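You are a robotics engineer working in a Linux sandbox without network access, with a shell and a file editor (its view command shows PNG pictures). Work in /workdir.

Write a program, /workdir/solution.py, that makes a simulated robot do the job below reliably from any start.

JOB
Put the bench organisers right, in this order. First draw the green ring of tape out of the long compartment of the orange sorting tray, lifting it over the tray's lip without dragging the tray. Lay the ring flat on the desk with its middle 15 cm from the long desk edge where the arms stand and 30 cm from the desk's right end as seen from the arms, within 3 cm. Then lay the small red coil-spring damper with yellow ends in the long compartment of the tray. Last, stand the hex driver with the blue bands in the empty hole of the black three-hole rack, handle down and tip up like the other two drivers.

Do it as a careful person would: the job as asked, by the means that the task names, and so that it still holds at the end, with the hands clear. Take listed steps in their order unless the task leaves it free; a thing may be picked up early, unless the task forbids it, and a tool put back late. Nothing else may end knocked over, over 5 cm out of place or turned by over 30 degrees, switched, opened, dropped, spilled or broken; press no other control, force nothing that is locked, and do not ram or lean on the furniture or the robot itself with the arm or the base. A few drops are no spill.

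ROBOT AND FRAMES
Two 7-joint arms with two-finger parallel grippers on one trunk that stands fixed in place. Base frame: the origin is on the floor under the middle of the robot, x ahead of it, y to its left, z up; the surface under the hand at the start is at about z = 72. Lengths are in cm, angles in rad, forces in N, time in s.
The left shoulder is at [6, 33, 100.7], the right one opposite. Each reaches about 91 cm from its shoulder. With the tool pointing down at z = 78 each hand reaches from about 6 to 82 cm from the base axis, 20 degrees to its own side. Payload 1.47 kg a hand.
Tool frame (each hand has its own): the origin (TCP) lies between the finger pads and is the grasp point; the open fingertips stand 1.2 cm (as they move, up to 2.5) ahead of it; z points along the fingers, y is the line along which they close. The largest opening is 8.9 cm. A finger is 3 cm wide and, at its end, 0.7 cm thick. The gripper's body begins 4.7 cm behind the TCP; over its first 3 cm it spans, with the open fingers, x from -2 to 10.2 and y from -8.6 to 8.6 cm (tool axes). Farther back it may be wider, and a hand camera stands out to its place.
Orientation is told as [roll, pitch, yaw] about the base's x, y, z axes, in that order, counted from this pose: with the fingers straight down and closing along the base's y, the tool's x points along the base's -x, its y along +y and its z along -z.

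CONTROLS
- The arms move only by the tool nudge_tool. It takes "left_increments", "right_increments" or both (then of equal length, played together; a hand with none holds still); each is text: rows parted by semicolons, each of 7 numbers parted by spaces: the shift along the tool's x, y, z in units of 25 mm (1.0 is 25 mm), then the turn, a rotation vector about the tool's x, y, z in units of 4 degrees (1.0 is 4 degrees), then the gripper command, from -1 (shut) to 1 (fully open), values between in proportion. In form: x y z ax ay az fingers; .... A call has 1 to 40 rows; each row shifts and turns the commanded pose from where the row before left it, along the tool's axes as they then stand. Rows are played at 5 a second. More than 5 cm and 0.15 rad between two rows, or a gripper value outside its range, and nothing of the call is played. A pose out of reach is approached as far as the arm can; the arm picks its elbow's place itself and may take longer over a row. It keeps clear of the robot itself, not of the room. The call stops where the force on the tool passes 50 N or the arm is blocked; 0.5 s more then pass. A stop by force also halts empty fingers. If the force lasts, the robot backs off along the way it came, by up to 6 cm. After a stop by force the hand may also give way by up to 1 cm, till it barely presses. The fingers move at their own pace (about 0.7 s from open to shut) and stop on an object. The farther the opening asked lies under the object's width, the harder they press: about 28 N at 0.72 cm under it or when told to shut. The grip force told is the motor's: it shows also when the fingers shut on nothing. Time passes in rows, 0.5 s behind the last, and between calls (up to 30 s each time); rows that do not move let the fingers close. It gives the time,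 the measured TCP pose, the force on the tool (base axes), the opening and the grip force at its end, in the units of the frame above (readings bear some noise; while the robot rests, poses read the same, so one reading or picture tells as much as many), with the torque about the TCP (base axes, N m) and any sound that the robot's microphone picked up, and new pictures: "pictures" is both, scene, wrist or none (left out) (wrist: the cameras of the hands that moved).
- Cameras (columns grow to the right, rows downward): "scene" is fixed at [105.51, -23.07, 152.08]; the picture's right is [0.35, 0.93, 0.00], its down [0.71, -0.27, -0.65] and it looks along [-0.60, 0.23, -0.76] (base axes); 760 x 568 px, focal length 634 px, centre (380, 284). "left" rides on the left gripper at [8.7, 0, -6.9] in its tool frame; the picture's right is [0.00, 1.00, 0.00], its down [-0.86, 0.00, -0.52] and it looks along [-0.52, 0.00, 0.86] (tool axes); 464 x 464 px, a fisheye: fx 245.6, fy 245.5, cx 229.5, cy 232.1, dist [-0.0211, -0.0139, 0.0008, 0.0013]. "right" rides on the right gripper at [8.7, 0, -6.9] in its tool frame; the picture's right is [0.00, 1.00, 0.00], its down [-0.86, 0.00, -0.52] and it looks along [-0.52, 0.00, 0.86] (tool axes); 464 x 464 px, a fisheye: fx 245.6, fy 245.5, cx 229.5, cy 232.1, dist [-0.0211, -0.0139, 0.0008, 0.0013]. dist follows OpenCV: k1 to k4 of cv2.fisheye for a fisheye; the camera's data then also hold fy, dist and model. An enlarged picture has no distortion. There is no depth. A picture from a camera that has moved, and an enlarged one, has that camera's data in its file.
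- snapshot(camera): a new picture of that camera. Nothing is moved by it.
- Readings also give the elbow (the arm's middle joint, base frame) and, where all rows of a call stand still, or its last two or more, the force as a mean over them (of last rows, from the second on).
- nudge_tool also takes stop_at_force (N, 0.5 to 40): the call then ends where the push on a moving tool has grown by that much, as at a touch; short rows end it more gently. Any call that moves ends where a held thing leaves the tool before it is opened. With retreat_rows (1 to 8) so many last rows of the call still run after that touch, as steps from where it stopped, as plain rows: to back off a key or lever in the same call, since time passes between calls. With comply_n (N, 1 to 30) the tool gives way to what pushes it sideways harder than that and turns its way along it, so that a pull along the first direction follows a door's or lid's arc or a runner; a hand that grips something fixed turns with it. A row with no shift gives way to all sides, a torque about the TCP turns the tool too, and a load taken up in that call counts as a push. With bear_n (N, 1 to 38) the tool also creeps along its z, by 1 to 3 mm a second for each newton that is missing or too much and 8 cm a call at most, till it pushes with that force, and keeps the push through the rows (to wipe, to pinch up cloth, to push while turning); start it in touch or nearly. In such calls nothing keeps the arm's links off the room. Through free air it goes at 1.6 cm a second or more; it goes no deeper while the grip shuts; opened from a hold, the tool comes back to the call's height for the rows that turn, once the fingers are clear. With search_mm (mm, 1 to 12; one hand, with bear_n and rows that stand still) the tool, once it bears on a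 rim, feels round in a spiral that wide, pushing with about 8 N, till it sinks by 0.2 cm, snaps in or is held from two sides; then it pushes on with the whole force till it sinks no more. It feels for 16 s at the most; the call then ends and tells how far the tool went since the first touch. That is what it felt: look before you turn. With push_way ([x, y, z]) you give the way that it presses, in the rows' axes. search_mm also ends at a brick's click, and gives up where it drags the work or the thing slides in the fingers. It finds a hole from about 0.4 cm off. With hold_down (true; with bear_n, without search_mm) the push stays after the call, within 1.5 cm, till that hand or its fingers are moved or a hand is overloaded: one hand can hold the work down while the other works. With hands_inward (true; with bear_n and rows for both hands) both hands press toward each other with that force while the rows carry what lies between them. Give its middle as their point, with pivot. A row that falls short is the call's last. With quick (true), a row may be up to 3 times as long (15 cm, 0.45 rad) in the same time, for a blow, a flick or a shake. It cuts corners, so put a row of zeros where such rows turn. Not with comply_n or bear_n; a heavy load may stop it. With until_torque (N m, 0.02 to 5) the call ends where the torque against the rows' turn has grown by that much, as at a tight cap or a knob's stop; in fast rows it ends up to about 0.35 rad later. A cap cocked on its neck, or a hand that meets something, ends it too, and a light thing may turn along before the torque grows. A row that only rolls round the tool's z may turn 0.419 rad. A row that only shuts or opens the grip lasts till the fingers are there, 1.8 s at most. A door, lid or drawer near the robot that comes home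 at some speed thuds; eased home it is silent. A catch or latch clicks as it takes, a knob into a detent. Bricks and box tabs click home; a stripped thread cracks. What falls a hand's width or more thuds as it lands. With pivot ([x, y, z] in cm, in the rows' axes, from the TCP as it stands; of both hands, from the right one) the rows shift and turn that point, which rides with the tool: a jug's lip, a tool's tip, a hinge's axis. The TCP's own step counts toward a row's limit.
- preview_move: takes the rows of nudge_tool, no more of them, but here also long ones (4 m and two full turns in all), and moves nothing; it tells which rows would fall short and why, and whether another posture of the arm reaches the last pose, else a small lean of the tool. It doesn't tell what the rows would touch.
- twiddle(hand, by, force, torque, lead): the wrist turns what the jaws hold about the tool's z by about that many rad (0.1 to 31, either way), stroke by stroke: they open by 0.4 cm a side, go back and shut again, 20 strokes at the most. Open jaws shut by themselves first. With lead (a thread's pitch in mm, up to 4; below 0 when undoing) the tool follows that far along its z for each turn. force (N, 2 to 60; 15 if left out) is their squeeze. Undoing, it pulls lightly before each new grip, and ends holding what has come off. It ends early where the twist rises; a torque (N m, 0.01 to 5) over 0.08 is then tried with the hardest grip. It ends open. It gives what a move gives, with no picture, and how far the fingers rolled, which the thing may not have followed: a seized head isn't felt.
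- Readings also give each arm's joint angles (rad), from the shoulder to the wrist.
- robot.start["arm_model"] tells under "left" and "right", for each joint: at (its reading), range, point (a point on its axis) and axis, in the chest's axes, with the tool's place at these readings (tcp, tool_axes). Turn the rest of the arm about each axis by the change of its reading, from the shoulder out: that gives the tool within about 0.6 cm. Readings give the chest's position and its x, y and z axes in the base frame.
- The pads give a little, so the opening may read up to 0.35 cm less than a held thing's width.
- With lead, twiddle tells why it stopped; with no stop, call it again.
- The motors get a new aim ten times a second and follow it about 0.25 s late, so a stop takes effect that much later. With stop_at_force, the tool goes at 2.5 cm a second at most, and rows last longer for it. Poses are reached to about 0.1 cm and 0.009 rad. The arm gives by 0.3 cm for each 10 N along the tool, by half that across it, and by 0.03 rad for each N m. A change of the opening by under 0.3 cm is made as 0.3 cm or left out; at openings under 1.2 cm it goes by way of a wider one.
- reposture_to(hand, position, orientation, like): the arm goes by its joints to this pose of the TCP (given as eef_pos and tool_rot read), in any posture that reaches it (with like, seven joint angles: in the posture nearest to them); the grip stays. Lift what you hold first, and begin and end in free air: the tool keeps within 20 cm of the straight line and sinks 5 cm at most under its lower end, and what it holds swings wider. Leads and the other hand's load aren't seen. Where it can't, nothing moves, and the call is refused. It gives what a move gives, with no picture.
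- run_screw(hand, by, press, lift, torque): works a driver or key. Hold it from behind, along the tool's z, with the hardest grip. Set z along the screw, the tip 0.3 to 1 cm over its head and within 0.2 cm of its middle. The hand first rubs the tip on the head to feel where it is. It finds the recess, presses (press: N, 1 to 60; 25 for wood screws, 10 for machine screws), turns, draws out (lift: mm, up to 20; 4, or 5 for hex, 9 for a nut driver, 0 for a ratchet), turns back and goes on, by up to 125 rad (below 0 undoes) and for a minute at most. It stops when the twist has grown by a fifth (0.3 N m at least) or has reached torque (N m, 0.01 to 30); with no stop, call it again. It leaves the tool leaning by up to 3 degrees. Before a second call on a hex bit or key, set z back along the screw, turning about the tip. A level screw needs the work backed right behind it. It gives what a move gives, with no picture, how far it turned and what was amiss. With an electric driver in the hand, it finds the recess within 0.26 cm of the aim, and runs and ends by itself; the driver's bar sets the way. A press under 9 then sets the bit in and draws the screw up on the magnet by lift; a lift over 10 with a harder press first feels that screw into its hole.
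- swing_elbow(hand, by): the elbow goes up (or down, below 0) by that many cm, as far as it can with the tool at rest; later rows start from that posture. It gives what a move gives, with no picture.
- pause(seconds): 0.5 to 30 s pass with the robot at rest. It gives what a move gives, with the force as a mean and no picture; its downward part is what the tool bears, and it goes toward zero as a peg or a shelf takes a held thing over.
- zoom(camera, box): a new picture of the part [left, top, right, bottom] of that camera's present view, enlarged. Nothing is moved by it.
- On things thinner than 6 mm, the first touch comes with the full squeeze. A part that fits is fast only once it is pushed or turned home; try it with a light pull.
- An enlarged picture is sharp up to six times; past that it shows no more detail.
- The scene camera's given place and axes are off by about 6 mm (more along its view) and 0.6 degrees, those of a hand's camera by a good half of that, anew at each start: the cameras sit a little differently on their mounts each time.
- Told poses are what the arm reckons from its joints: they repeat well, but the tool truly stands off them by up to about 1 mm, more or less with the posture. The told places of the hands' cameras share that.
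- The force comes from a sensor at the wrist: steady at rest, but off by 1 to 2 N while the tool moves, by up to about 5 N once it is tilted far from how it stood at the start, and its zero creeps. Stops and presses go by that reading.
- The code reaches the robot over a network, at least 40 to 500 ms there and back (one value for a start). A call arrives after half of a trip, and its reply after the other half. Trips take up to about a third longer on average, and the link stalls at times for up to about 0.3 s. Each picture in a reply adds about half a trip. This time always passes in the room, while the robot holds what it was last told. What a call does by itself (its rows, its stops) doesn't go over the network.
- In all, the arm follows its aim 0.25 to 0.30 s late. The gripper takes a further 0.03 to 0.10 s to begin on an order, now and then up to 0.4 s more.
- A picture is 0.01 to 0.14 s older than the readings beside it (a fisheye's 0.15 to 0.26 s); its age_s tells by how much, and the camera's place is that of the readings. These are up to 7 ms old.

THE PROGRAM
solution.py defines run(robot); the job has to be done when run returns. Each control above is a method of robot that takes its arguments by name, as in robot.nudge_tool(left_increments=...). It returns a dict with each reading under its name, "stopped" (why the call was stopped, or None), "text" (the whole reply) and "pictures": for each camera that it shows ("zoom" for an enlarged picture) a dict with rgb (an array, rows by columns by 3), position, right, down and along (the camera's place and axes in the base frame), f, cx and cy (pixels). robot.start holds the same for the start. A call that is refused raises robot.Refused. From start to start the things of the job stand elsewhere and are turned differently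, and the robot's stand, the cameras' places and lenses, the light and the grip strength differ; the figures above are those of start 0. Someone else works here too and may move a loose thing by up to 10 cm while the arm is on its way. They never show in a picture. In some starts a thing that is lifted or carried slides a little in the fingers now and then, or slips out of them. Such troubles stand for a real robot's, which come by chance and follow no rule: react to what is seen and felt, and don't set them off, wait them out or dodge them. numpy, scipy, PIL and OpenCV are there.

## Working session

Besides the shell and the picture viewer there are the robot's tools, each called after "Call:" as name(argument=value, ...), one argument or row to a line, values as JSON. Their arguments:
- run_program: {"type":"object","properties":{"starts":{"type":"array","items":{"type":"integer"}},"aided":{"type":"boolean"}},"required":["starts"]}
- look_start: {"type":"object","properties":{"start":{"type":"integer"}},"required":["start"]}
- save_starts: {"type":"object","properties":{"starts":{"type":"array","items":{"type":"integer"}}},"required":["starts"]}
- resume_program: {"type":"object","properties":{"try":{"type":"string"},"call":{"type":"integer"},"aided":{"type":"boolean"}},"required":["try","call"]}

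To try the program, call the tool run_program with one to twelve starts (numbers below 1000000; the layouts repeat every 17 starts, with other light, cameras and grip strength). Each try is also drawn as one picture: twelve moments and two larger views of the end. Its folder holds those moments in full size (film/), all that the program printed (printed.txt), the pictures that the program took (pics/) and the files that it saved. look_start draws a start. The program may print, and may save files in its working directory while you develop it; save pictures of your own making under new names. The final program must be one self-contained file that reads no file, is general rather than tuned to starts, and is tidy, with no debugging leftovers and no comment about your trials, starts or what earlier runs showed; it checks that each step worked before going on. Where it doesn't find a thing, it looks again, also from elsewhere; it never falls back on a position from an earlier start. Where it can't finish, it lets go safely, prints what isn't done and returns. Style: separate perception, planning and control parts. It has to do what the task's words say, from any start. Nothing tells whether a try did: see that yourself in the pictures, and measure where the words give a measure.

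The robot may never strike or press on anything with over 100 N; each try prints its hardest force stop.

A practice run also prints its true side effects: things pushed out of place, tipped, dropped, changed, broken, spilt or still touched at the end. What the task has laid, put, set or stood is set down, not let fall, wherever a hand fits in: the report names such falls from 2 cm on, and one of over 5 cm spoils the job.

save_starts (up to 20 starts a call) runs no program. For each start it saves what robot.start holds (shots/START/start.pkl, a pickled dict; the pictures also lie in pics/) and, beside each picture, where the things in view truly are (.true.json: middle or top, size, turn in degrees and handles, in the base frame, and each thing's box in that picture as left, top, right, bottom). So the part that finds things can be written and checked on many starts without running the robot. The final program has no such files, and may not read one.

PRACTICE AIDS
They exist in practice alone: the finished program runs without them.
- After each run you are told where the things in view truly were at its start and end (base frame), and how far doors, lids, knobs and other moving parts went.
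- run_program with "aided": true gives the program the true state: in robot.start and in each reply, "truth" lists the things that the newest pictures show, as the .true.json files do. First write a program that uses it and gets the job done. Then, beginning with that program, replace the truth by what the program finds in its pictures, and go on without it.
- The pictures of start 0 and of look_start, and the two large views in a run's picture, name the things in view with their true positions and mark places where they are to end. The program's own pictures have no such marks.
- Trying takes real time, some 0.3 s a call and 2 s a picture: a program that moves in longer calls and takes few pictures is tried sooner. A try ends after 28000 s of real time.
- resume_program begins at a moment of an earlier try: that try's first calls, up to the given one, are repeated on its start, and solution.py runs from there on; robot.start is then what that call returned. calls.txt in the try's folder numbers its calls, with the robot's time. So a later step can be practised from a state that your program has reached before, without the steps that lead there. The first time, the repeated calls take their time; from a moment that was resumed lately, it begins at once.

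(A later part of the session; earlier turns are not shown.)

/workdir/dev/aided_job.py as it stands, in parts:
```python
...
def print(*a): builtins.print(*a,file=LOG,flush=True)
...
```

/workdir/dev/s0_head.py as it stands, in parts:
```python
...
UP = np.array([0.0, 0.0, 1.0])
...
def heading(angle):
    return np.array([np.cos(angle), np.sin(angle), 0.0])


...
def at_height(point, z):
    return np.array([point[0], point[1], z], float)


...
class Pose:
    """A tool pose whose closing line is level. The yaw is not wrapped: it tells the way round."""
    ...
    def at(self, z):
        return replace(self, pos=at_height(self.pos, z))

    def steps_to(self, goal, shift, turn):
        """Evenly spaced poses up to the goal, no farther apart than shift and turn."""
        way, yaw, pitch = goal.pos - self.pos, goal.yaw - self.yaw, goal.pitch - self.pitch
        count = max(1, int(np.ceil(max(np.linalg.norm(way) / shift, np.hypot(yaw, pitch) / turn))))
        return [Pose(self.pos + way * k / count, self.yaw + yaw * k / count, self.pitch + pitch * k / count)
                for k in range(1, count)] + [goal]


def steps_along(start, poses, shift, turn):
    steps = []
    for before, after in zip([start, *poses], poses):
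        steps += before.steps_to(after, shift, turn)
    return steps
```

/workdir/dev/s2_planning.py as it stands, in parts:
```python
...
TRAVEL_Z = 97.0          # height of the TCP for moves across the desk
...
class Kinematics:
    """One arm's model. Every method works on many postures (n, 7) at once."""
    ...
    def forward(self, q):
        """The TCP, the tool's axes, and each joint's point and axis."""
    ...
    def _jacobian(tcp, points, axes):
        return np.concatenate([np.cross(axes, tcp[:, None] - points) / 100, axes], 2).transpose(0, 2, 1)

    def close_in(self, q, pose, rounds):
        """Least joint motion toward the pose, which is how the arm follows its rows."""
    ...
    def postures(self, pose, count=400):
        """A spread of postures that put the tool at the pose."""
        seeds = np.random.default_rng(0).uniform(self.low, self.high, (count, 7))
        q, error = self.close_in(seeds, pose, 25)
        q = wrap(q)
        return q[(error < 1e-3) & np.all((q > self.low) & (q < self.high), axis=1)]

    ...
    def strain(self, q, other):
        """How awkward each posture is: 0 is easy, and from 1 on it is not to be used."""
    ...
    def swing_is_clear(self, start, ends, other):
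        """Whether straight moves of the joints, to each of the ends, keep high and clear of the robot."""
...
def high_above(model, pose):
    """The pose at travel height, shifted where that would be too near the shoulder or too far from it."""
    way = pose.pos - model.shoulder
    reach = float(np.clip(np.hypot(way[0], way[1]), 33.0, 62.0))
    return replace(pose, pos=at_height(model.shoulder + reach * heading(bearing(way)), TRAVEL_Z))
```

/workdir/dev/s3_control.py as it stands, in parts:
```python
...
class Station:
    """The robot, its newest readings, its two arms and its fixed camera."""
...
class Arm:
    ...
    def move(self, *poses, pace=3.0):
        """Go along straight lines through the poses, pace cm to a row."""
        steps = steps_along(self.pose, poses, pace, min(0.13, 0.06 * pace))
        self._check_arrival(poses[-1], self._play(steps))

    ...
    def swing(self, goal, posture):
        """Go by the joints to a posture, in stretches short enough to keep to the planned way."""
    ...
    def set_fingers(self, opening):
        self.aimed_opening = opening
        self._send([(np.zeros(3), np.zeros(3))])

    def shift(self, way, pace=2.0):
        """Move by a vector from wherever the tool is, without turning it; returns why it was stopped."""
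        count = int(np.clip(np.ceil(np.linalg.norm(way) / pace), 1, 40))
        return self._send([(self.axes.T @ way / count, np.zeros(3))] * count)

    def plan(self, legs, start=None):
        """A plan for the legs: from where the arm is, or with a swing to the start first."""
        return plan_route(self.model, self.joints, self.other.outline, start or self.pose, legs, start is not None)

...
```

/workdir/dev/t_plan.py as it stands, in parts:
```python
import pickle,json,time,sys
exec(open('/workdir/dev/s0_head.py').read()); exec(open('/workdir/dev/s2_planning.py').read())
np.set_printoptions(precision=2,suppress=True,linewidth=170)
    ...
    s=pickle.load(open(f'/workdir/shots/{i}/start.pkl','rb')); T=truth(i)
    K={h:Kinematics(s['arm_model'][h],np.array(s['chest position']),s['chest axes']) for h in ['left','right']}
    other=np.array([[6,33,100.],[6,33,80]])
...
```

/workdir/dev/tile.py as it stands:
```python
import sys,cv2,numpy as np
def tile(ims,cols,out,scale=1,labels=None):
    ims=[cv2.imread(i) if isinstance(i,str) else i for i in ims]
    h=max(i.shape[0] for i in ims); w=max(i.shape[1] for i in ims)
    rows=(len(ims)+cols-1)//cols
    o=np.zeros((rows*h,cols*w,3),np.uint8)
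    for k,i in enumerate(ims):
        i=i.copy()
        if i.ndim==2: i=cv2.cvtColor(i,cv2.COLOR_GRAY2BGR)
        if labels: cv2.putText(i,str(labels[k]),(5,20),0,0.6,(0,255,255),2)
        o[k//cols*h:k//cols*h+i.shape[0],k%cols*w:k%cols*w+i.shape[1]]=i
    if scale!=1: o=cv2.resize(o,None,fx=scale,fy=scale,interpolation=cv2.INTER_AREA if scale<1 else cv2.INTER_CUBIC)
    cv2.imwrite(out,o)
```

```bash
cd /workdir && for s in 19 25 21; do echo "== $s"; tac runs/009_start$s/log.txt | awk '{print} /\*moved spare damper/{exit}' | tac | tail -n +8 | cut -c1-130 | tail -32; done; tail -12 runs/009_start22/log.txt | cut -c1-200
```

```text
== 19
rep r [ 36.9 -21.5  96.9] [-1.3  0.5  2.1  2.3  2.4 -1.1  1.2] 8.89 100.0 
nud r [ 36.5 -21.7  92.7] [-1.3  0.5  2.1  2.4  2.4 -1.   1.2] 3.95 101.3 
rep r [ 36.1 -21.8  88.3] [-1.1  0.5  1.9  2.5  2.2 -0.9  1.4] 3.95 102.4 
rep r [ 35.7 -22.   84. ] [-1.   0.6  1.8  2.6  2.  -0.9  1.7] 3.95 103.5 
  *moved blue banded hex driver [ 35.4 -22.   72.8] -90.0 -> [ 40.4 -18.6  72.8] -91.0 90 driver low 105.1
nud r [ 35.6 -22.   76.7] [-0.6  0.5  1.4  2.7  1.7 -0.6  2. ] 3.95 105.1 
  *moved blue banded hex driver [ 40.4 -18.6  72.8] -91.0 -> [ 43.  -17.   72.8] -91.0 90 driver low 108.2
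nud r [ 35.7 -22.   74.8] [-0.5  0.5  1.2  2.7  1.6 -0.6  2.1] 3.95 108.2 stopped in row 12 (right hand): the force on the tool ch
nud r [ 35.7 -22.   74.8] [-0.5  0.5  1.2  2.7  1.5 -0.6  2.1] 0.0 109.7 
nud r [ 35.7 -22.   80. ] [-0.8  0.5  1.6  2.6  1.9 -0.7  1.8] 0.0 112.0 
nud r [ 37.1 -22.4  80.4] [-0.8  0.7  1.5  2.5  2.  -0.8  1.3] 0.0 113.1 
rep r [ 38.5 -23.   80.8] [-0.7  0.7  1.4  2.3  2.2 -0.9  0.8] 0.0 114.6 
rep r [ 39.9 -23.3  81.2] [-0.6  0.7  1.2  2.1  2.4 -1.   0.4] 0.0 115.9 
rep r [ 41.3 -23.8  81.7] [-0.4  0.7  1.   2.   2.4 -1.   0.1] 0.0 117.1 
rep r [ 42.8 -24.3  82.1] [-0.2  0.7  0.7  1.8  2.5 -1.1 -0.2] 0.0 118.4 
rep r [ 44.2 -24.7  82.6] [ 0.   0.7  0.5  1.8  2.5 -1.2 -0.4] 0.0 119.5 
rep r [ 45.6 -25.2  83.1] [ 0.2  0.7  0.3  1.7  2.5 -1.2 -0.6] 0.0 120.7 
rep r [ 47.  -25.6  83.4] [ 0.5  0.7  0.   1.7  2.5 -1.1 -0.8] 0.0 121.8 
nud r [ 54.  -27.8  85.7] [ 0.8  0.5 -0.2  2.5  1.  -1.  -0. ] 0.0 124.5 
rep r [ 55.6 -28.4  86.1] [ 1.   0.7 -0.6  2.7  0.5 -1.1  0.4] 0.0 126.0 
rep r [ 57.  -28.8  86.5] [ 1.   0.9 -0.8  2.6  0.1 -1.4  0.7] 0.0 127.3 
rep r [ 61.5 -28.8  86.5] [ 1.   1.  -1.   2.5  0.1 -1.2  0.8] 0.0 128.8 
rep r [ 66.  -28.7  86.5] [ 1.   1.2 -1.1  2.3  0.  -1.2  1.1] 0.0 129.9 
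nud r [ 66.  -28.9  86.5] [ 1.   1.2 -1.1  2.3  0.  -1.2  1.1] 0.0 130.8 
  over [-25.   11.8   0.4] 90
nud r [ 65.9 -28.8  79.6] [ 1.   1.4 -1.   2.2  0.2 -1.2  1.1] 0.0 136.7 
  depth [-0.07       -0.02       -0.91351999]
  *moved red banded hex driver [ 68.  -32.   80.8] -90.0 -> [ 68.1 -32.3  80.8] -89.0 2 driver over 138.0
nud r [ 65.9 -28.8  79.6] [ 1.   1.4 -1.   2.2  0.2 -1.2  1.1] 2.39 138.0 
  *moved red banded hex driver [ 68.1 -32.3  80.8] -89.0 -> [ 68.  -32.   80.8] -88.0 0 driver over 139.9
nud r [ 60.  -28.9  81.2] [ 1.1  1.3 -1.   2.5  0.2 -1.3  1.1] 2.39 139.9 
nud r [ 60.  -28.8  99.9] [ 1.4  0.9 -1.5  2.6 -0.3 -1.   1. ] 2.39 142.2 
== 25
  *held spare damper [0.07 0.01 2.05] 133.0 0 1.36 56.3
nud l [27.5 29.6 74.8] [ 1.2  0.4 -1.3  2.7 -2.3 -0.5 -1.7] 1.36 56.3 
nud l [27.5 29.6 79. ] [ 1.6  0.4 -1.7  2.7 -2.4 -0.6 -1.5] 1.36 58.2 
nud l [38.6  9.9 78.9] [ 1.3  0.7 -1.   2.  -2.3 -0.9 -1.7] 1.36 61.9 
  *held spare damper [0.06 0.01 2.43] 90.0 0 1.36 63.4
nud l [38.7 10.  76. ] [ 1.3  0.8 -1.   2.  -2.3 -0.9 -1.7] 1.36 63.4 
nud l [38.7 10.  75.5] [ 1.3  0.8 -1.   2.  -2.2 -0.8 -1.8] 1.36 65.1 stopped in row 5 (left hand): the force on the tool changed 
nud l [38.7 10.  75.5] [ 1.3  0.8 -1.   2.  -2.2 -0.8 -1.8] 2.56 66.2 
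nud l [38.8 10.  84.1] [ 1.4  0.7 -1.1  1.9 -2.4 -1.  -1.6] 2.56 67.9 
nud l [38.8 10.  97. ] [ 1.5  0.6 -1.3  1.7 -2.6 -1.3 -1.5] 2.56 69.6 
rep l [ 64.   15.3 111.7] [ 1.2  0.1 -1.2  1.9 -1.9 -0.3 -1.8] 2.56 72.0 
rep l [ 61.2  51.8 116.3] [ 0.8 -0.4 -1.   2.1 -1.3  0.6 -2.1] 2.56 73.9 
rep l [ 32.  55. 104.] [ 0.6 -0.9 -0.8  2.2 -0.6  1.6 -2.4] 2.56 76.1 
nud r [ 32.  -55.  104.1] [ 0.6 -0.9 -0.8  2.2 -0.6  1.6 -2.4] 8.84 77.2 
rep r [ 46.4 -48.3 108.4] [ 0.4 -0.3 -0.7  1.9 -0.2  1.4 -2.1] 8.84 79.7 
rep r [ 63.  -37.5  97. ] [ 0.3  0.4 -0.5  1.6  0.2  1.2 -1.8] 8.84 82.1 
rep r [ 63.2 -33.6  96. ] [ 0.5  0.4 -0.6  1.6  0.3  1.2 -1. ] 8.84 84.2 
rep r [ 63.4 -29.4  95.6] [ 0.6  0.5 -0.7  1.6  0.3  1.3 -0.1] 8.84 86.0 
rep r [ 63.3 -25.   96. ] [ 0.8  0.5 -0.9  1.5  0.4  1.3  0.7] 8.84 87.8 
rep r [ 63.  -20.1  97. ] [ 1.   0.6 -1.   1.5  0.5  1.3  1.5] 8.84 89.6 
  plans [('right', 1.95)]
rep r [ 72.6 -27.8 111.5] [ 1.3  0.6 -1.4  1.7 -0.5  0.5  0.9] 8.84 92.4 
rep r [ 65.5 -12.9 109. ] [ 1.7  0.6 -1.7  2.  -1.4 -0.3  0.2] 8.84 94.5 
rep r [ 36.1 -19.6  97. ] [ 2.   0.7 -2.1  2.3 -2.4 -1.1 -0.4] 8.84 96.5 
nud r [ 30.6 -22.   84. ] [ 2.2  0.7 -2.   2.7 -2.2 -0.7 -0.6] 4.0 98.6 
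nud r [ 30.7 -22.   76.6] [ 2.   0.3 -1.7  2.8 -2.1 -0.3 -0.8] 4.0 100.2 
nud r [ 30.7 -21.9  74.8] [ 1.7  0.2 -1.5  2.8 -2.  -0.2 -0.9] 3.56 103.3 stopped in row 12 (right hand): the force on the tool ch
  *held blue banded hex driver [0.82 0.01 1.86] -90.0 90 1.64 104.8
nud r [ 30.7 -22.   74.8] [ 1.8  0.2 -1.5  2.8 -2.  -0.2 -0.9] 1.64 104.8 
  *moved blue banded hex driver [ 30.4 -22.   72.8] -90.0 -> [ 30.2 -21.3  72.8] -95.0 90 driver grasp 106.9
nud r [ 30.7 -22.   79.6] [ 2.1  0.5 -1.9  2.8 -2.1 -0.5 -0.7] 0.0 106.9 stopped in row 6 (right hand): the held thing left the to
  SETBACK the right arm was stopped: stopped in row 6 (right hand): the held thing left the tool; the commanded pose is now the me
== 21
nud l [40.9 36.1 82. ] [ 0.2 -0.1 -0.3  2.7 -0.1  0.6 -1.7] 4.03 49.7 
nud l [41.1 36.1 77. ] [ 0.2  0.  -0.3  2.7  0.   0.4 -1.8] 4.03 51.2 
nud l [41.  36.1 74.6] [ 0.2  0.1 -0.2  2.7  0.1  0.3 -1.8] 4.03 54.4 
  *held spare damper [0.   0.05 1.92] -95.0 1 1.37 55.8
nud l [41.  36.1 74.6] [ 0.2  0.1 -0.2  2.7  0.1  0.3 -1.8] 1.37 55.8 
nud l [40.9 36.2 79. ] [ 0.2 -0.  -0.3  2.7 -0.   0.5 -1.7] 1.37 58.0 
nud l [38.7  9.9 79. ] [ 0.5  0.1  0.1  2.5 -0.   0.5 -1. ] 1.37 62.3 
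nud l [38.7 10.1 76. ] [ 0.5  0.2  0.1  2.5 -0.1  0.4 -0.9] 1.37 64.3 
nud l [38.8 10.  75. ] [ 0.5  0.2  0.1  2.5 -0.1  0.4 -0.9] 1.37 66.5 stopped in row 7 (left hand): the force on the tool changed 
nud l [38.8 10.  75. ] [ 0.5  0.2  0.1  2.5 -0.1  0.4 -0.9] 2.56 67.7 
nud l [38.8 10.  84. ] [ 0.5 -0.   0.1  2.5 -0.   0.7 -1. ] 2.56 69.5 
nud l [38.8 10.  96.9] [ 0.5 -0.2  0.1  2.3  0.   1.1 -1. ] 2.56 72.0 
rep l [ 41.4  33.5 106.5] [ 0.5 -0.6 -0.4  2.3 -0.3  1.3 -1.7] 2.56 75.1 
rep l [ 32.  55. 104.] [ 0.6 -0.9 -0.9  2.2 -0.6  1.6 -2.4] 2.56 76.8 
nud r [ 32. -55. 104.] [-2.1  1.4  2.3  2.2 -1.   2.1 -2. ] 8.87 78.0 
rep r [ 49.1 -49.  101.2] [-1.6  1.3  2.   1.8 -1.1  1.9 -1.5] 8.87 79.9 
rep r [ 63.1 -37.5  97. ] [-1.   1.2  1.8  1.5 -1.2  1.8 -1. ] 8.87 81.5 
rep r [ 63.2 -32.2  96.5] [-0.9  1.1  1.7  1.5 -1.1  1.7 -0.2] 8.87 83.9 
rep r [ 63.1 -27.6  96.2] [-0.8  1.1  1.6  1.5 -1.1  1.7  0.6] 8.87 85.8 
rep r [ 63.  -23.6  96.3] [-0.7  0.9  1.4  1.5 -0.9  1.5  1.4] 8.87 87.7 
rep r [ 63.  -20.1  97. ] [-0.6  0.8  1.3  1.5 -0.7  1.4  2.2] 8.87 89.5 
  plans [('right', 2.06), ('right', 1.57)]
rep r [ 60.3   0.  111.1] [-0.7  0.7  1.4  1.7  0.1  0.8  2. ] 8.87 92.5 
rep r [ 63.1   0.6 119.7] [-0.9  0.6  1.7  1.9  0.8  0.2  1.7] 8.87 94.3 
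rep r [ 58.7  -8.  108.7] [-1.   0.6  1.9  2.1  1.6 -0.5  1.6] 8.87 96.1 
rep r [ 36.1 -19.6  97. ] [-1.1  0.6  2.1  2.3  2.3 -1.1  1.3] 8.87 98.0 
nud r [ 34.3 -20.3  92.7] [-1.2  0.6  2.1  2.4  2.3 -1.   1.4] 4.03 99.5 
rep r [ 32.5 -21.1  88.4] [-1.1  0.7  2.   2.6  2.1 -1.   1.7] 4.03 100.8 
rep r [ 30.7 -22.   84. ] [-1.   0.8  1.9  2.8  1.9 -1.   1.9] 4.03 102.0 
nud r [ 30.7 -22.   76.7] [-0.5  0.1  1.3  2.8  2.  -0.3  1.9] 4.03 104.4 
nud r [ 30.7 -21.9  76. ] [-0.3  0.1  1.2  2.8  1.9 -0.3  2.1] 4.03 106.4 stopped in row 5 (right hand): the arm was blocked (arm 
  SETBACK the right arm was stopped: stopped in row 5 (right hand): the arm was blocked (arm near the robot's body); the commanded
rep r [ 41.3 -18.9  81.6] [ 1.   0.6 -1.   2.  -2.4 -1.   0.4] 1.65 102.4 
rep r [ 42.7 -19.3  82.1] [ 0.7  0.6 -0.7  1.9 -2.4 -1.   0.6] 1.65 103.6 
nud r [ 54.1 -23.   85.6] [ 0.5  0.5 -0.5  2.7 -0.5 -1.2  0.2] 1.65 107.6 
rep r [ 55.5 -23.4  86.1] [ 0.7  0.6 -0.5  2.7 -0.1 -1.3  0.3] 1.65 108.9 
rep r [ 57.  -23.8  86.6] [ 1.   0.8 -0.7  2.6  0.3 -1.3  0.5] 1.65 110.2 
rep r [ 61.4 -23.8  86.5] [ 1.1  0.9 -0.8  2.5  0.2 -1.2  0.7] 1.65 111.6 
rep r [ 66.  -23.8  86.6] [ 1.1  1.1 -1.   2.3  0.1 -1.   0.9] 1.65 112.8 
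nud r [ 65.9 -23.8  86.5] [ 1.1  1.1 -1.   2.3  0.1 -1.   0.9] 1.65 113.6 
  over [ 0.   0.  14.4] 3
nud r [ 66.  -23.8  85.1] [ 1.1  1.2 -1.   2.3  0.2 -1.1  0.9] 1.65 116.3 stopped in row 8 (right hand): the force on the tool changed by as much as was asked; the commanded pose now lies on the row's
  depth [ 0.03       -0.05        4.51648001]
  SETBACK rim
```

```bash
cd /workdir && grep -h -A1 " over" runs/006_*/printed.txt | head; cat > /tmp/v2.py <<'E'
import pickle,sys,cv2,numpy as np
sys.path.insert(0,'dev')
from tile import tile
ims=[];lab=[]
for r in ['006_start3','006_start10','009_start22']:
    S=pickle.load(open(f'runs/{r}/shots.pkl','rb'))
    for s in S:
        if s['cam']=='zoom' and s['tag'] in('driver grasp','driver mid'):
            im=s['pic']['rgb'][...,::-1][80:440,180:280]
            im=(255*(im/255.)**0.6).astype(np.uint8)
            ims.append(cv2.resize(im,None,fx=2.5,fy=2.5,interpolation=cv2.INTER_CUBIC)); lab.append(r[-2:]+s['tag'][6:]); print(s['pic']['f'],s['pic']['cx'],s['pic']['cy'],s['truth']['blue banded hex driver'])
tile(ims,6,'view/a.jpg',1,lab)
E
python3 /tmp/v2.py
```

```text
  over [-0.1  0.1 14.4] 0
nud r [ 61.1 -38.8  80.5] [-1.1  1.3  0.9  2.4 -0.3 -1.2 -1. ] 1.64 187.2 stopped in row 23 (right hand): the force on the tool changed by as much as was asked; the commanded pose now lies on the row's line, as far along as 
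--
  over [-24.6   9.7   0.4] 90
nud r [ 60.8 -33.8  79.6] [-0.9  1.4  0.9  2.4 -0.2 -1.4 -1. ] 0.0 122.0 
--
  over [-0.1  0.  14.4] 1
nud r [ 66.  -23.7  80.6] [-2.  -1.3  2.2  2.2  0.3 -1.1  1. ] 1.64 126.3 stopped in row 23 (right hand): the force on the tool changed by as much as was asked; the commanded pose now lies on the row's line, as far along as 
246.0 230.9 278.1 {'name': 'blue banded hex driver', 'centre': [35.4, -17.0, 72.8], 'size': [1.6, 1.6, 16.8], 'yaw': -90.0, 'tilt': 90, 'foot_top_z': [72.0, 73.6]}
246.0 230.9 278.1 {'name': 'blue banded hex driver', 'centre': [59.0, -23.8, 86.8], 'size': [1.6, 1.6, 16.8], 'yaw': 89.0, 'tilt': 0, 'foot_top_z': [78.4, 95.2]}
246.0 230.9 278.1 {'name': 'blue banded hex driver', 'centre': [30.4, -32.0, 72.8], 'size': [1.6, 1.6, 16.8], 'yaw': -90.0, 'tilt': 90, 'foot_top_z': [72.0, 73.6]}
246.0 230.9 278.1 {'name': 'blue banded hex driver', 'centre': [54.0, -38.7, 86.8], 'size': [1.6, 1.6, 16.8], 'yaw': 91.0, 'tilt': 0, 'foot_top_z': [78.4, 95.2]}
246.0 230.9 278.1 {'name': 'blue banded hex driver', 'centre': [35.4, -16.9, 72.8], 'size': [1.6, 1.6, 16.8], 'yaw': -90.0, 'tilt': 90, 'foot_top_z': [72.0, 73.6]}
246.0 230.9 278.1 {'name': 'blue banded hex driver', 'centre': [59.0, -23.8, 86.8], 'size': [1.6, 1.6, 16.8], 'yaw': 90.0, 'tilt': 2, 'foot_top_z': [78.4, 95.2]}
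```

View /workdir/view/a.jpg

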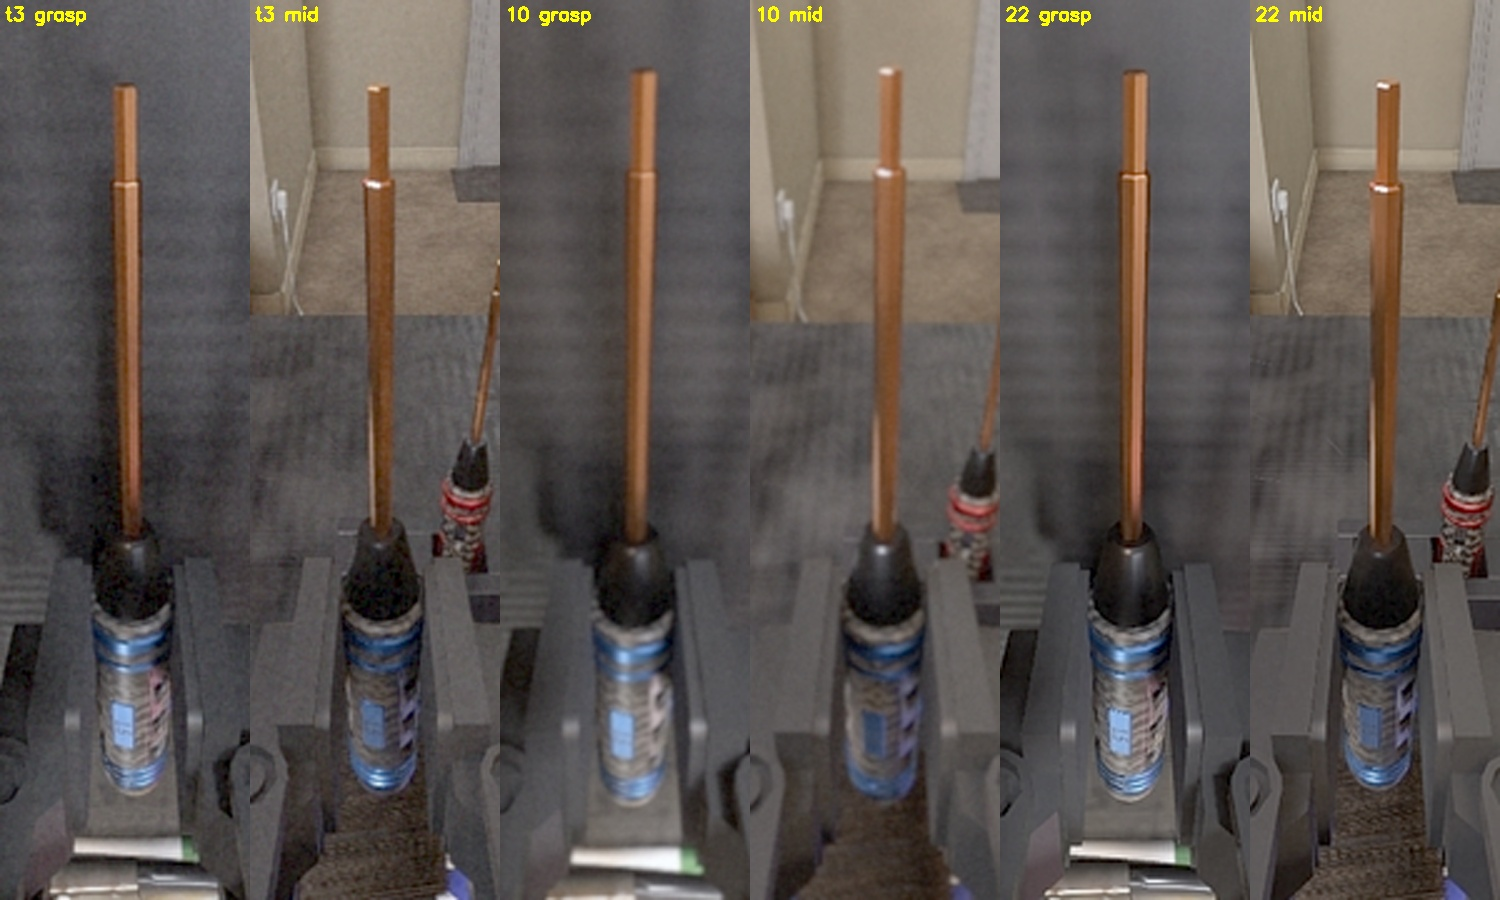

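```bash
cd /workdir
tail -5 runs/009_start23/log.txt | cut -c1-150; tail -4 runs/009_start21/calls.txt | cut -c1-300; ls runs/009_start21/film; python3 - <<'E'
import sys; sys.path.insert(0,'dev')
from tile import tile
import glob
f=sorted(glob.glob('runs/009_start21/film/*'));g=sorted(glob.glob('runs/009_start23/film/*'))
tile(f[-2:]+g[-2:],2,'view/a.jpg',0.8)
E
```

```text
rep r [ 32.5 -21.2  88.4] [-1.1  0.7  2.   2.6  2.1 -1.   1.7] 4.04 98.8 
rep r [ 30.6 -22.   84. ] [-1.   0.8  1.9  2.8  1.9 -1.   1.9] 4.0 100.0 
nud r [ 30.7 -21.9  76.6] [-0.5  0.1  1.3  2.8  2.  -0.3  1.9] 4.0 102.4 
nud r [ 30.7 -22.   75.9] [-0.2  0.1  1.1  2.8  1.9 -0.3  2.1] 4.0 104.5 stopped in row 6 (right hand): the arm was blocked (arm near the robot's body
  SETBACK the right arm was stopped: stopped in row 6 (right hand): the arm was blocked (arm near the robot's body); the commanded pose is now the mea
69 104.4 s nudge_tool
70 106.4 s nudge_tool
71 106.7 s snapshot
72 107.0 s snapshot
00_0s.png
01_10s.png
02_16s.png
03_23s.png
04_37s.png
05_50s.png
06_62s.png
07_75s.png
08_88s.png
09_94s.png
10_106s.png
11_107s.png
```

View /workdir/view/a.jpg

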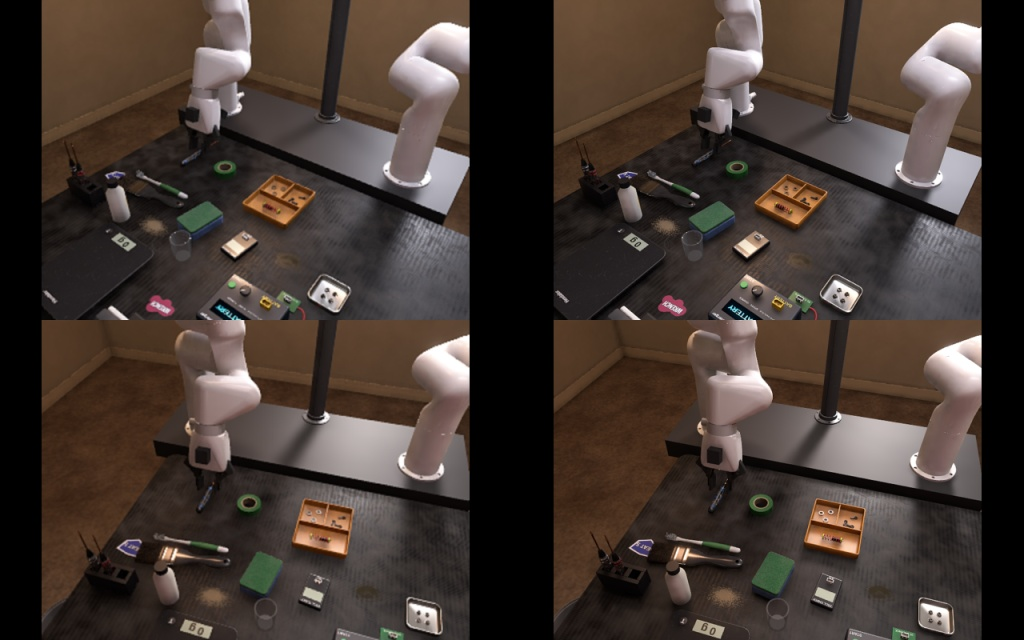

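```bash
cd /workdir && cat > /tmp/k.py <<'E'
import pickle,numpy as np
exec(open('dev/s0_head.py').read()+open('dev/s1a_camera.py').read()+open('dev/s2_planning.py').read())
s=pickle.load(open('shots/4/start.pkl','rb'))
M={h:Kinematics(s['arm_model'][h],np.array(s['chest position']),s['chest axes']) for h in ['left','right']}
np.set_printoptions(precision=2,suppress=True,linewidth=200)
def rep(h,q,pose,lab):
    m=M[h]; q,_=m.close_in(np.array([q]),pose,8); tcp,tool,p,a=m.forward(q)
    sv=np.linalg.svd(m._jacobian(tcp,p,a),compute_uv=False)[0,-1]
    sh=p[0,0]
    print(lab,q[0],'sv%.3f'%sv,'elb',p[0,3]-sh,'wr',p[0,4]-sh,'fl',p[0,6]-sh,'ax2',a[0,1],'ax6',a[0,5])
    return q[0]
B=-np.radians(15)
q=[-1.0,0.8,1.9,2.8,1.9,-1.0,1.9]
for z in [84,82,80,78,76.6,75.9,74.8]: q=rep('right',q,Pose(np.array([30.7,-22,z]),0,B),'pred %g'%z)
rep('right',[-0.5,0.1,1.3,2.8,2.,-0.3,1.9],Pose(np.array([30.7,-22,76.6]),0,B),'real ok ')
rep('right',[-0.2,0.1,1.1,2.8,1.9,-0.3,2.1],Pose(np.array([30.7,-22,75.9]),0,B),'real BLK')
rep('right',[1.7,0.2,-1.5,2.8,-2.,-0.2,-0.9],Pose(np.array([30.7,-22,74.8]),0,B),'25 ok   ')
rep('left',[-1.46,-0.21,1.31,2.79,-2.67,-0.44,1.27],Pose(np.array([23.6,32.3,76.5]),np.radians(106)),'10 BLK  ')
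rep('left',[-1.88,-0.18,1.72,2.8,-2.61,-0.36,1.19],Pose(np.array([23.6,32.3,75]),np.radians(106)),'0 ok    ')
rep('right',[-0.5,0.5,1.2,2.7,1.6,-0.6,2.1],Pose(np.array([35.7,-22,74.8]),0,B),'19 ok   ')
E
python3 /tmp/k.py; python3 -c "
import pickle
for k in [0,4,6,8,10]:
  s=pickle.load(open(f'/workdir/shots/{k}/start.pkl','rb'));print(s['chest position'],s['arm_model']['right']['point'][0])"; grep -h -B3 -A1 "held blue" runs/009_start26/log.txt runs/006_start10/printed.txt | cut -c1-120
```

```text
pred 84 [-0.98  0.78  1.94  2.76  1.91 -1.03  1.9 ] sv0.114 elb [ 14.87 -13.26  22.11] wr [15.97 18.18  6.51] fl [20.85 10.99 -2.22] ax2 [0.83 0.56 0.  ] ax6 [0.91 0.32 0.25]
pred 82 [-0.94  0.73  1.86  2.79  1.85 -0.96  1.96] sv0.102 elb [ 15.05 -11.93  22.75] wr [15.54 18.01  4.4 ] fl [20.85 10.99 -4.22] ax2 [0.8  0.59 0.  ] ax6 [0.89 0.38 0.24]
pred 80 [-0.88  0.68  1.77  2.82  1.77 -0.89  2.04] sv0.089 elb [ 15.23 -10.26  23.43] wr [15.01 17.76  2.26] fl [20.85 10.99 -6.22] ax2 [0.77 0.64 0.  ] ax6 [0.86 0.45 0.23]
pred 78 [-0.79  0.62  1.66  2.85  1.68 -0.82  2.14] sv0.076 elb [15.46 -8.25 24.07] wr [14.38 17.38  0.09] fl [20.85 10.99 -8.22] ax2 [0.71 0.7  0.  ] ax6 [0.81 0.54 0.22]
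pred 76.6 [-0.72  0.59  1.56  2.87  1.59 -0.77  2.23] sv0.067 elb [15.76 -6.76 24.33] wr [13.86 17.01 -1.45] fl [20.85 10.99 -9.62] ax2 [0.66 0.75 0.  ] ax6 [0.77 0.61 0.21]
pred 75.9 [-0.67  0.58  1.51  2.88  1.55 -0.76  2.28] sv0.064 elb [16.06 -6.09 24.32] wr [13.58 16.77 -2.23] fl [ 20.85  10.99 -10.32] ax2 [0.62 0.78 0.  ] ax6 [0.74 0.65 0.2 ]
pred 74.8 [-0.6   0.58  1.42  2.89  1.46 -0.75  2.35] sv0.062 elb [16.71 -5.13 24.1 ] wr [13.15 16.36 -3.44] fl [ 20.85  10.99 -11.42] ax2 [0.56 0.83 0.  ] ax6 [0.68 0.71 0.18]
real ok  [-0.47  0.1   1.32  2.8   2.01 -0.32  1.93] sv0.022 elb [ 5.93  2.7  29.05] wr [15.77 18.1  -0.94] fl [20.85 10.99 -9.62] ax2 [0.45 0.89 0.  ] ax6 [0.9  0.35 0.24]
real BLK [-0.22  0.09  1.09  2.83  1.89 -0.29  2.08] sv0.021 elb [ 5.92  3.44 28.97] wr [14.79 17.64 -1.9 ] fl [ 20.85  10.99 -10.32] ax2 [0.22 0.98 0.  ] ax6 [0.85 0.48 0.23]
25 ok    [ 1.76  0.21 -1.53  2.81 -2.   -0.15 -0.86] sv0.029 elb [ 4.02  7.06 28.64] wr [23.12  5.22 -0.77] fl [ 20.85  10.99 -11.42] ax2 [-0.98 -0.18  0.  ] ax6 [-0.73 -0.65 -0.2 ]
10 BLK   [-1.55 -0.19  1.41  2.79 -2.68 -0.42  1.28] sv0.028 elb [ 5.1  -4.68 28.95] wr [24.01  3.42  0.49] fl [17.62 -0.71 -9.21] ax2 [-1.    0.02  0.  ] ax6 [ 0.54 -0.84  0.  ]
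0 ok     [-1.87 -0.18  1.72  2.8  -2.61 -0.36  1.19] sv0.029 elb [ 6.75 -4.16 28.69] wr [23.65  3.93 -1.01] fl [ 17.62  -0.71 -10.71] ax2 [-0.95 -0.3   0.  ] ax6 [ 0.61 -0.79  0.  ]
19 ok    [-0.5   0.47  1.22  2.72  1.57 -0.59  2.13] sv0.062 elb [15.49 -2.91 25.25] wr [19.47 17.44 -3.09] fl [ 25.85  10.99 -11.42] ax2 [0.48 0.88 0.  ] ax6 [0.82 0.53 0.22]
[0.0, 0.02, 100.71] [6.0, -33.0, 0.0]
[-0.02, 0.01, 100.69] [6.0, -33.0, 0.0]
[0.01, 0.04, 100.71] [6.0, -33.0, 0.0]
[0.01, -0.01, 100.69] [6.0, -33.0, 0.0]
[0.0, -0.02, 100.69] [6.0, -33.0, 0.0]
nud r [ 30.8 -22.   84. ] [ 2.2  0.7 -2.   2.7 -2.2 -0.7 -0.6] 4.04 111.1 
nud r [ 30.6 -22.   76.7] [ 2.   0.3 -1.8  2.8 -2.1 -0.3 -0.8] 4.04 113.2 
nud r [ 30.6 -22.   74.7] [ 1.8  0.2 -1.5  2.8 -2.  -0.1 -0.9] 4.08 116.5 stopped in row 12 (right hand): the force on t
  *held blue banded hex driver [ 0.76 -0.04  1.92] -90.0 90 1.64 118.0
nud r [ 30.6 -22.1  74.8] [ 1.8  0.2 -1.5  2.8 -2.  -0.2 -0.9] 1.64 118.0 
--
nud r [ 30.6 -32.   84.1] [ 1.6  1.  -2.   2.9 -1.9 -1.1 -1.4] 4.05 146.4 
nud r [ 30.7 -32.   76.6] [ 1.4  0.9 -1.7  3.  -1.5 -0.9 -1.7] 4.05 148.3 
nud r [ 30.8 -32.   74.7] [ 1.3  0.8 -1.6  3.  -1.3 -0.9 -1.8] 4.05 151.5 stopped in row 12 (right hand): the force on t
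  *held blue banded hex driver [0.81 0.04 1.91] -90.0 90 1.64 153.0
nud r [ 30.7 -32.   74.8] [ 1.4  0.8 -1.6  3.  -1.3 -0.9 -1.8] 1.64 153.0 
--
rep r [ 35.  -33.3  81.2] [ 1.1  0.8 -1.5  2.4 -2.2 -1.  -0.5] 1.64 159.1 
rep r [ 36.3 -33.7  81.7] [ 0.9  0.7 -1.3  2.3 -2.3 -1.  -0.2] 1.64 161.3 
rep r [ 37.7 -34.1  82.1] [ 0.6  0.6 -1.1  2.2 -2.4 -1.1  0.1] 1.64 163.4 
  *held blue banded hex driver [ 0.67 -0.16  1.93] -162.0 54 1.64 164.7
rep r [ 39.2 -34.7  82.6] [ 0.4  0.6 -0.8  2.1 -2.4 -1.1  0.3] 1.64 164.7 
```

```bash
cd /workdir && cat > dev/probe6.py <<'E'
import pickle
class View:
    def __init__(s,p): s.p=p
def rise(arm):
    if arm.pose.pos[2]<84: arm.shift(UP*(84-arm.pose.pos[2]))
    if arm.pose.pos[2]<TRAVEL_Z-1: arm.shift(high_above(arm.model,arm.pose).pos-arm.pose.pos,3)
def run(robot):
    st=Station(robot); L,R=st.arms['left'],st.arms['right']; D=[]
    L.run(L.plan([],Pose(np.array([32,55,104.]),0.8)).steps)
    a=R; rng=np.random.default_rng(int(abs(R.pose.pos[0])*100)); a.set_fingers(4)
    for k in range(22):
        while True:
            ang=rng.uniform(-0.5,1.1); r=rng.uniform(20,30)
            p=a.model.shoulder+r*heading(ang)
            if p[0]<21: continue
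            g=Pose(at_height(p,77.0),rng.uniform(-np.pi,np.pi) if k%2 else 0.0,0. if k%2 else -0.26); s=high_above(a.model,g)
            Q=a.model.postures(s); Q=Q[a.model.strain(Q,L.outline)<0.9]
            if not len(Q): continue
            Q=Q[a.model.swing_is_clear(a.joints,Q,L.outline)]
            if not len(Q): continue
            q=Q[rng.integers(len(Q))]; w=q[None]; ok=True
            for pose in steps_along(s,[g.at(88),g],3,.2):
                w,e=a.model.close_in(w,pose,4); ok&=bool(e[0]<2e-3 and np.all(w>a.model.low+.1) and np.all(w<a.model.high-.08))
            if ok: break
        try:
            a.swing(s,q); tr=[(a.joints,a.pose,None)]; D.append(tr)
            for pose in steps_along(s,[g.at(88)],5,.2)+g.at(88).steps_to(g,1.6,.2):
                try: a.move(pose,pace=1.7); tr.append((a.joints,pose,None))
                except Setback as e: tr.append((a.joints,pose,str(e))); raise
        except Setback as e: print(k,str(e)[25:120])
        rise(a)
        pickle.dump([[(j,p.pos,p.yaw,p.pitch,e) for j,p,e in t] for t in D],open('d.pkl','wb'))
E
cat dev/s0_head.py dev/s1a_camera.py dev/s2_planning.py dev/s3_control.py dev/probe6.py > solution.py
```

```text
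(no output)
```

Call:
run_program(
  starts=[0,17],
  aided=true,
)

```text
start 0: the program ran to its end; ended at 496 s after 330 calls; force stops 0; side effects: none; picture: runs/010_start0/film.png
truly, at the start (base frame, cm): insulating tape middle [43.7, 5.0, 73.3], turned -90.0 degrees; desk front top [37.0, 33.0, 72.0], turned -90.0 degrees; spare damper middle [49.5, 36.5, 72.7], turned -115.0 degrees; sorting tray top [43.7, 5.0, 72.4], turned -90.0 degrees; blue banded hex driver middle [35.4, -27.0, 72.8], turned -90.0 degrees; left rack hole top [68.0, -33.8, 72.4], turned -90.0 degrees; charger mode dial middle [69.2, 16.4, 77.0], turned to 35.0 degrees (shut -35.0, open 35.0); charger start button middle [69.2, 13.1, 76.2], slid to -0.0 (shut 0.0, open 0.2); balance board middle [63.5, 22.5, 72.8], turned -90.0 degrees; battery charger middle [72.0, 18.0, 74.6], turned -90.0 degrees; wheel nut middle [58.4, 27.6, 72.7], turned -30.0 degrees; wheel nut middle [56.6, 27.6, 72.7], turned -70.0 degrees; balance board lead middle [66.4, 26.3, 72.4]; parts dish middle [57.5, 28.4, 72.8], turned -90.0 degrees; cell checker middle [58.0, 6.0, 73.2], turned -98.0 degrees; wheel nut middle [58.4, 29.3, 72.7], turned -50.0 degrees
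truly, at the end (base frame, cm): insulating tape middle [43.7, 5.0, 73.3], turned -90.0 degrees; desk front top [37.0, 33.0, 72.0], turned -90.0 degrees; spare damper middle [49.5, 36.5, 72.7], turned -115.0 degrees; sorting tray top [43.7, 5.0, 72.4], turned -90.0 degrees; blue banded hex driver middle [35.4, -27.0, 72.8], turned -90.0 degrees; left rack hole top [68.0, -33.8, 72.4], turned -90.0 degrees; ball bearing middle [36.0, 0.7, 72.6], turned -90.0 degrees; ball bearing middle [35.0, 3.0, 72.6], turned -90.0 degrees; ball bearing middle [38.0, 2.2, 72.6], turned -90.0 degrees; sorting tray middle [40.0, 5.0, 73.1], turned -90.0 degrees; rod end middle [37.5, 7.1, 72.6], turned -15.0 degrees; rod end middle [35.2, 9.0, 72.6], turned -70.0 degrees; rod end middle [38.1, 8.5, 72.6], turned -100.0 degrees; cleaning toothbrush middle [53.5, -25.0, 72.8], turned -87.0 degrees; sponge middle [58.0, -6.0, 73.6]; dusting brush middle [58.0, -25.0, 72.8], turned -82.0 degrees
truly, parts that move: charger mode dial turns from -35 (shut) to 35 (open) degrees: 35 at the start, 35 to 35 on the way, 35 at the end; charger start button slides from 0 (shut) to 2 (open) mm: -0 at the start, -0 to -0 on the way, -0 at the end; kitchen scale tare button slides from 0 (shut) to 2 (open) mm: -0 at the start, -0 to -0 on the way, -0 at the end
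8 of its goal

start 17: the program ran to its end; ended at 433 s after 329 calls; force stops 0; side effects: none; picture: runs/010_start17/film.png
truly, at the start (base frame, cm): insulating tape middle [43.7, 5.0, 73.3], turned -90.0 degrees; desk front top [37.0, 33.0, 72.0], turned -90.0 degrees; spare damper middle [49.5, 36.5, 72.7], turned -115.0 degrees; sorting tray top [43.7, 5.0, 72.4], turned -90.0 degrees; blue banded hex driver middle [35.4, -27.0, 72.8], turned -90.0 degrees; left rack hole top [68.0, -33.8, 72.4], turned -90.0 degrees; bottle cap middle [67.5, -24.0, 82.7], turned -90.0 degrees; sorting tray middle [40.0, 5.0, 73.1], turned -90.0 degrees; cleaning toothbrush middle [53.5, -25.0, 72.8], turned -87.0 degrees; rod end middle [38.1, 8.5, 72.6], turned -100.0 degrees; rod end middle [37.5, 7.1, 72.6], turned -15.0 degrees; ball bearing middle [38.0, 2.2, 72.6], turned -90.0 degrees; rod end middle [35.2, 9.0, 72.6], turned -70.0 degrees; dusting brush middle [58.0, -25.0, 72.8], turned -82.0 degrees; ball bearing middle [35.0, 3.0, 72.6], turned -90.0 degrees; ball bearing middle [36.0, 0.7, 72.6], turned -90.0 degrees
truly, at the end (base frame, cm): insulating tape middle [43.7, 5.0, 73.3], turned -90.0 degrees; desk front top [37.0, 33.0, 72.0], turned -90.0 degrees; spare damper middle [49.5, 36.5, 72.7], turned -115.0 degrees; sorting tray top [43.7, 5.0, 72.4], turned -90.0 degrees; blue banded hex driver middle [35.4, -27.0, 72.8], turned -90.0 degrees; left rack hole top [68.0, -33.8, 72.4], turned -90.0 degrees; ball bearing middle [36.0, 0.7, 72.6], turned -90.0 degrees; ball bearing middle [38.0, 2.2, 72.6], turned -90.0 degrees; ball bearing middle [35.0, 3.0, 72.6], turned -90.0 degrees; sorting tray middle [40.0, 5.0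, 73.1], turned -90.0 degrees; rod end middle [37.5, 7.1, 72.6], turned -15.0 degrees; cleaning toothbrush middle [53.5, -25.0, 72.8], turned -87.0 degrees; rod end middle [38.1, 8.5, 72.6], turned -100.0 degrees; rod end middle [35.2, 9.0, 72.6], turned -70.0 degrees; sponge middle [58.0, -6.0, 73.6]; dusting brush middle [58.0, -25.0, 72.8], turned -82.0 degrees
truly, parts that move: kitchen scale tare button slides from 0 (shut) to 2 (open) mm: -0 at the start, -0 to -0 on the way, -0 at the end; charger start button slides from 0 (shut) to 2 (open) mm: -0 at the start, -0 to -0 on the way, -0 at the end
18 of its goal
```

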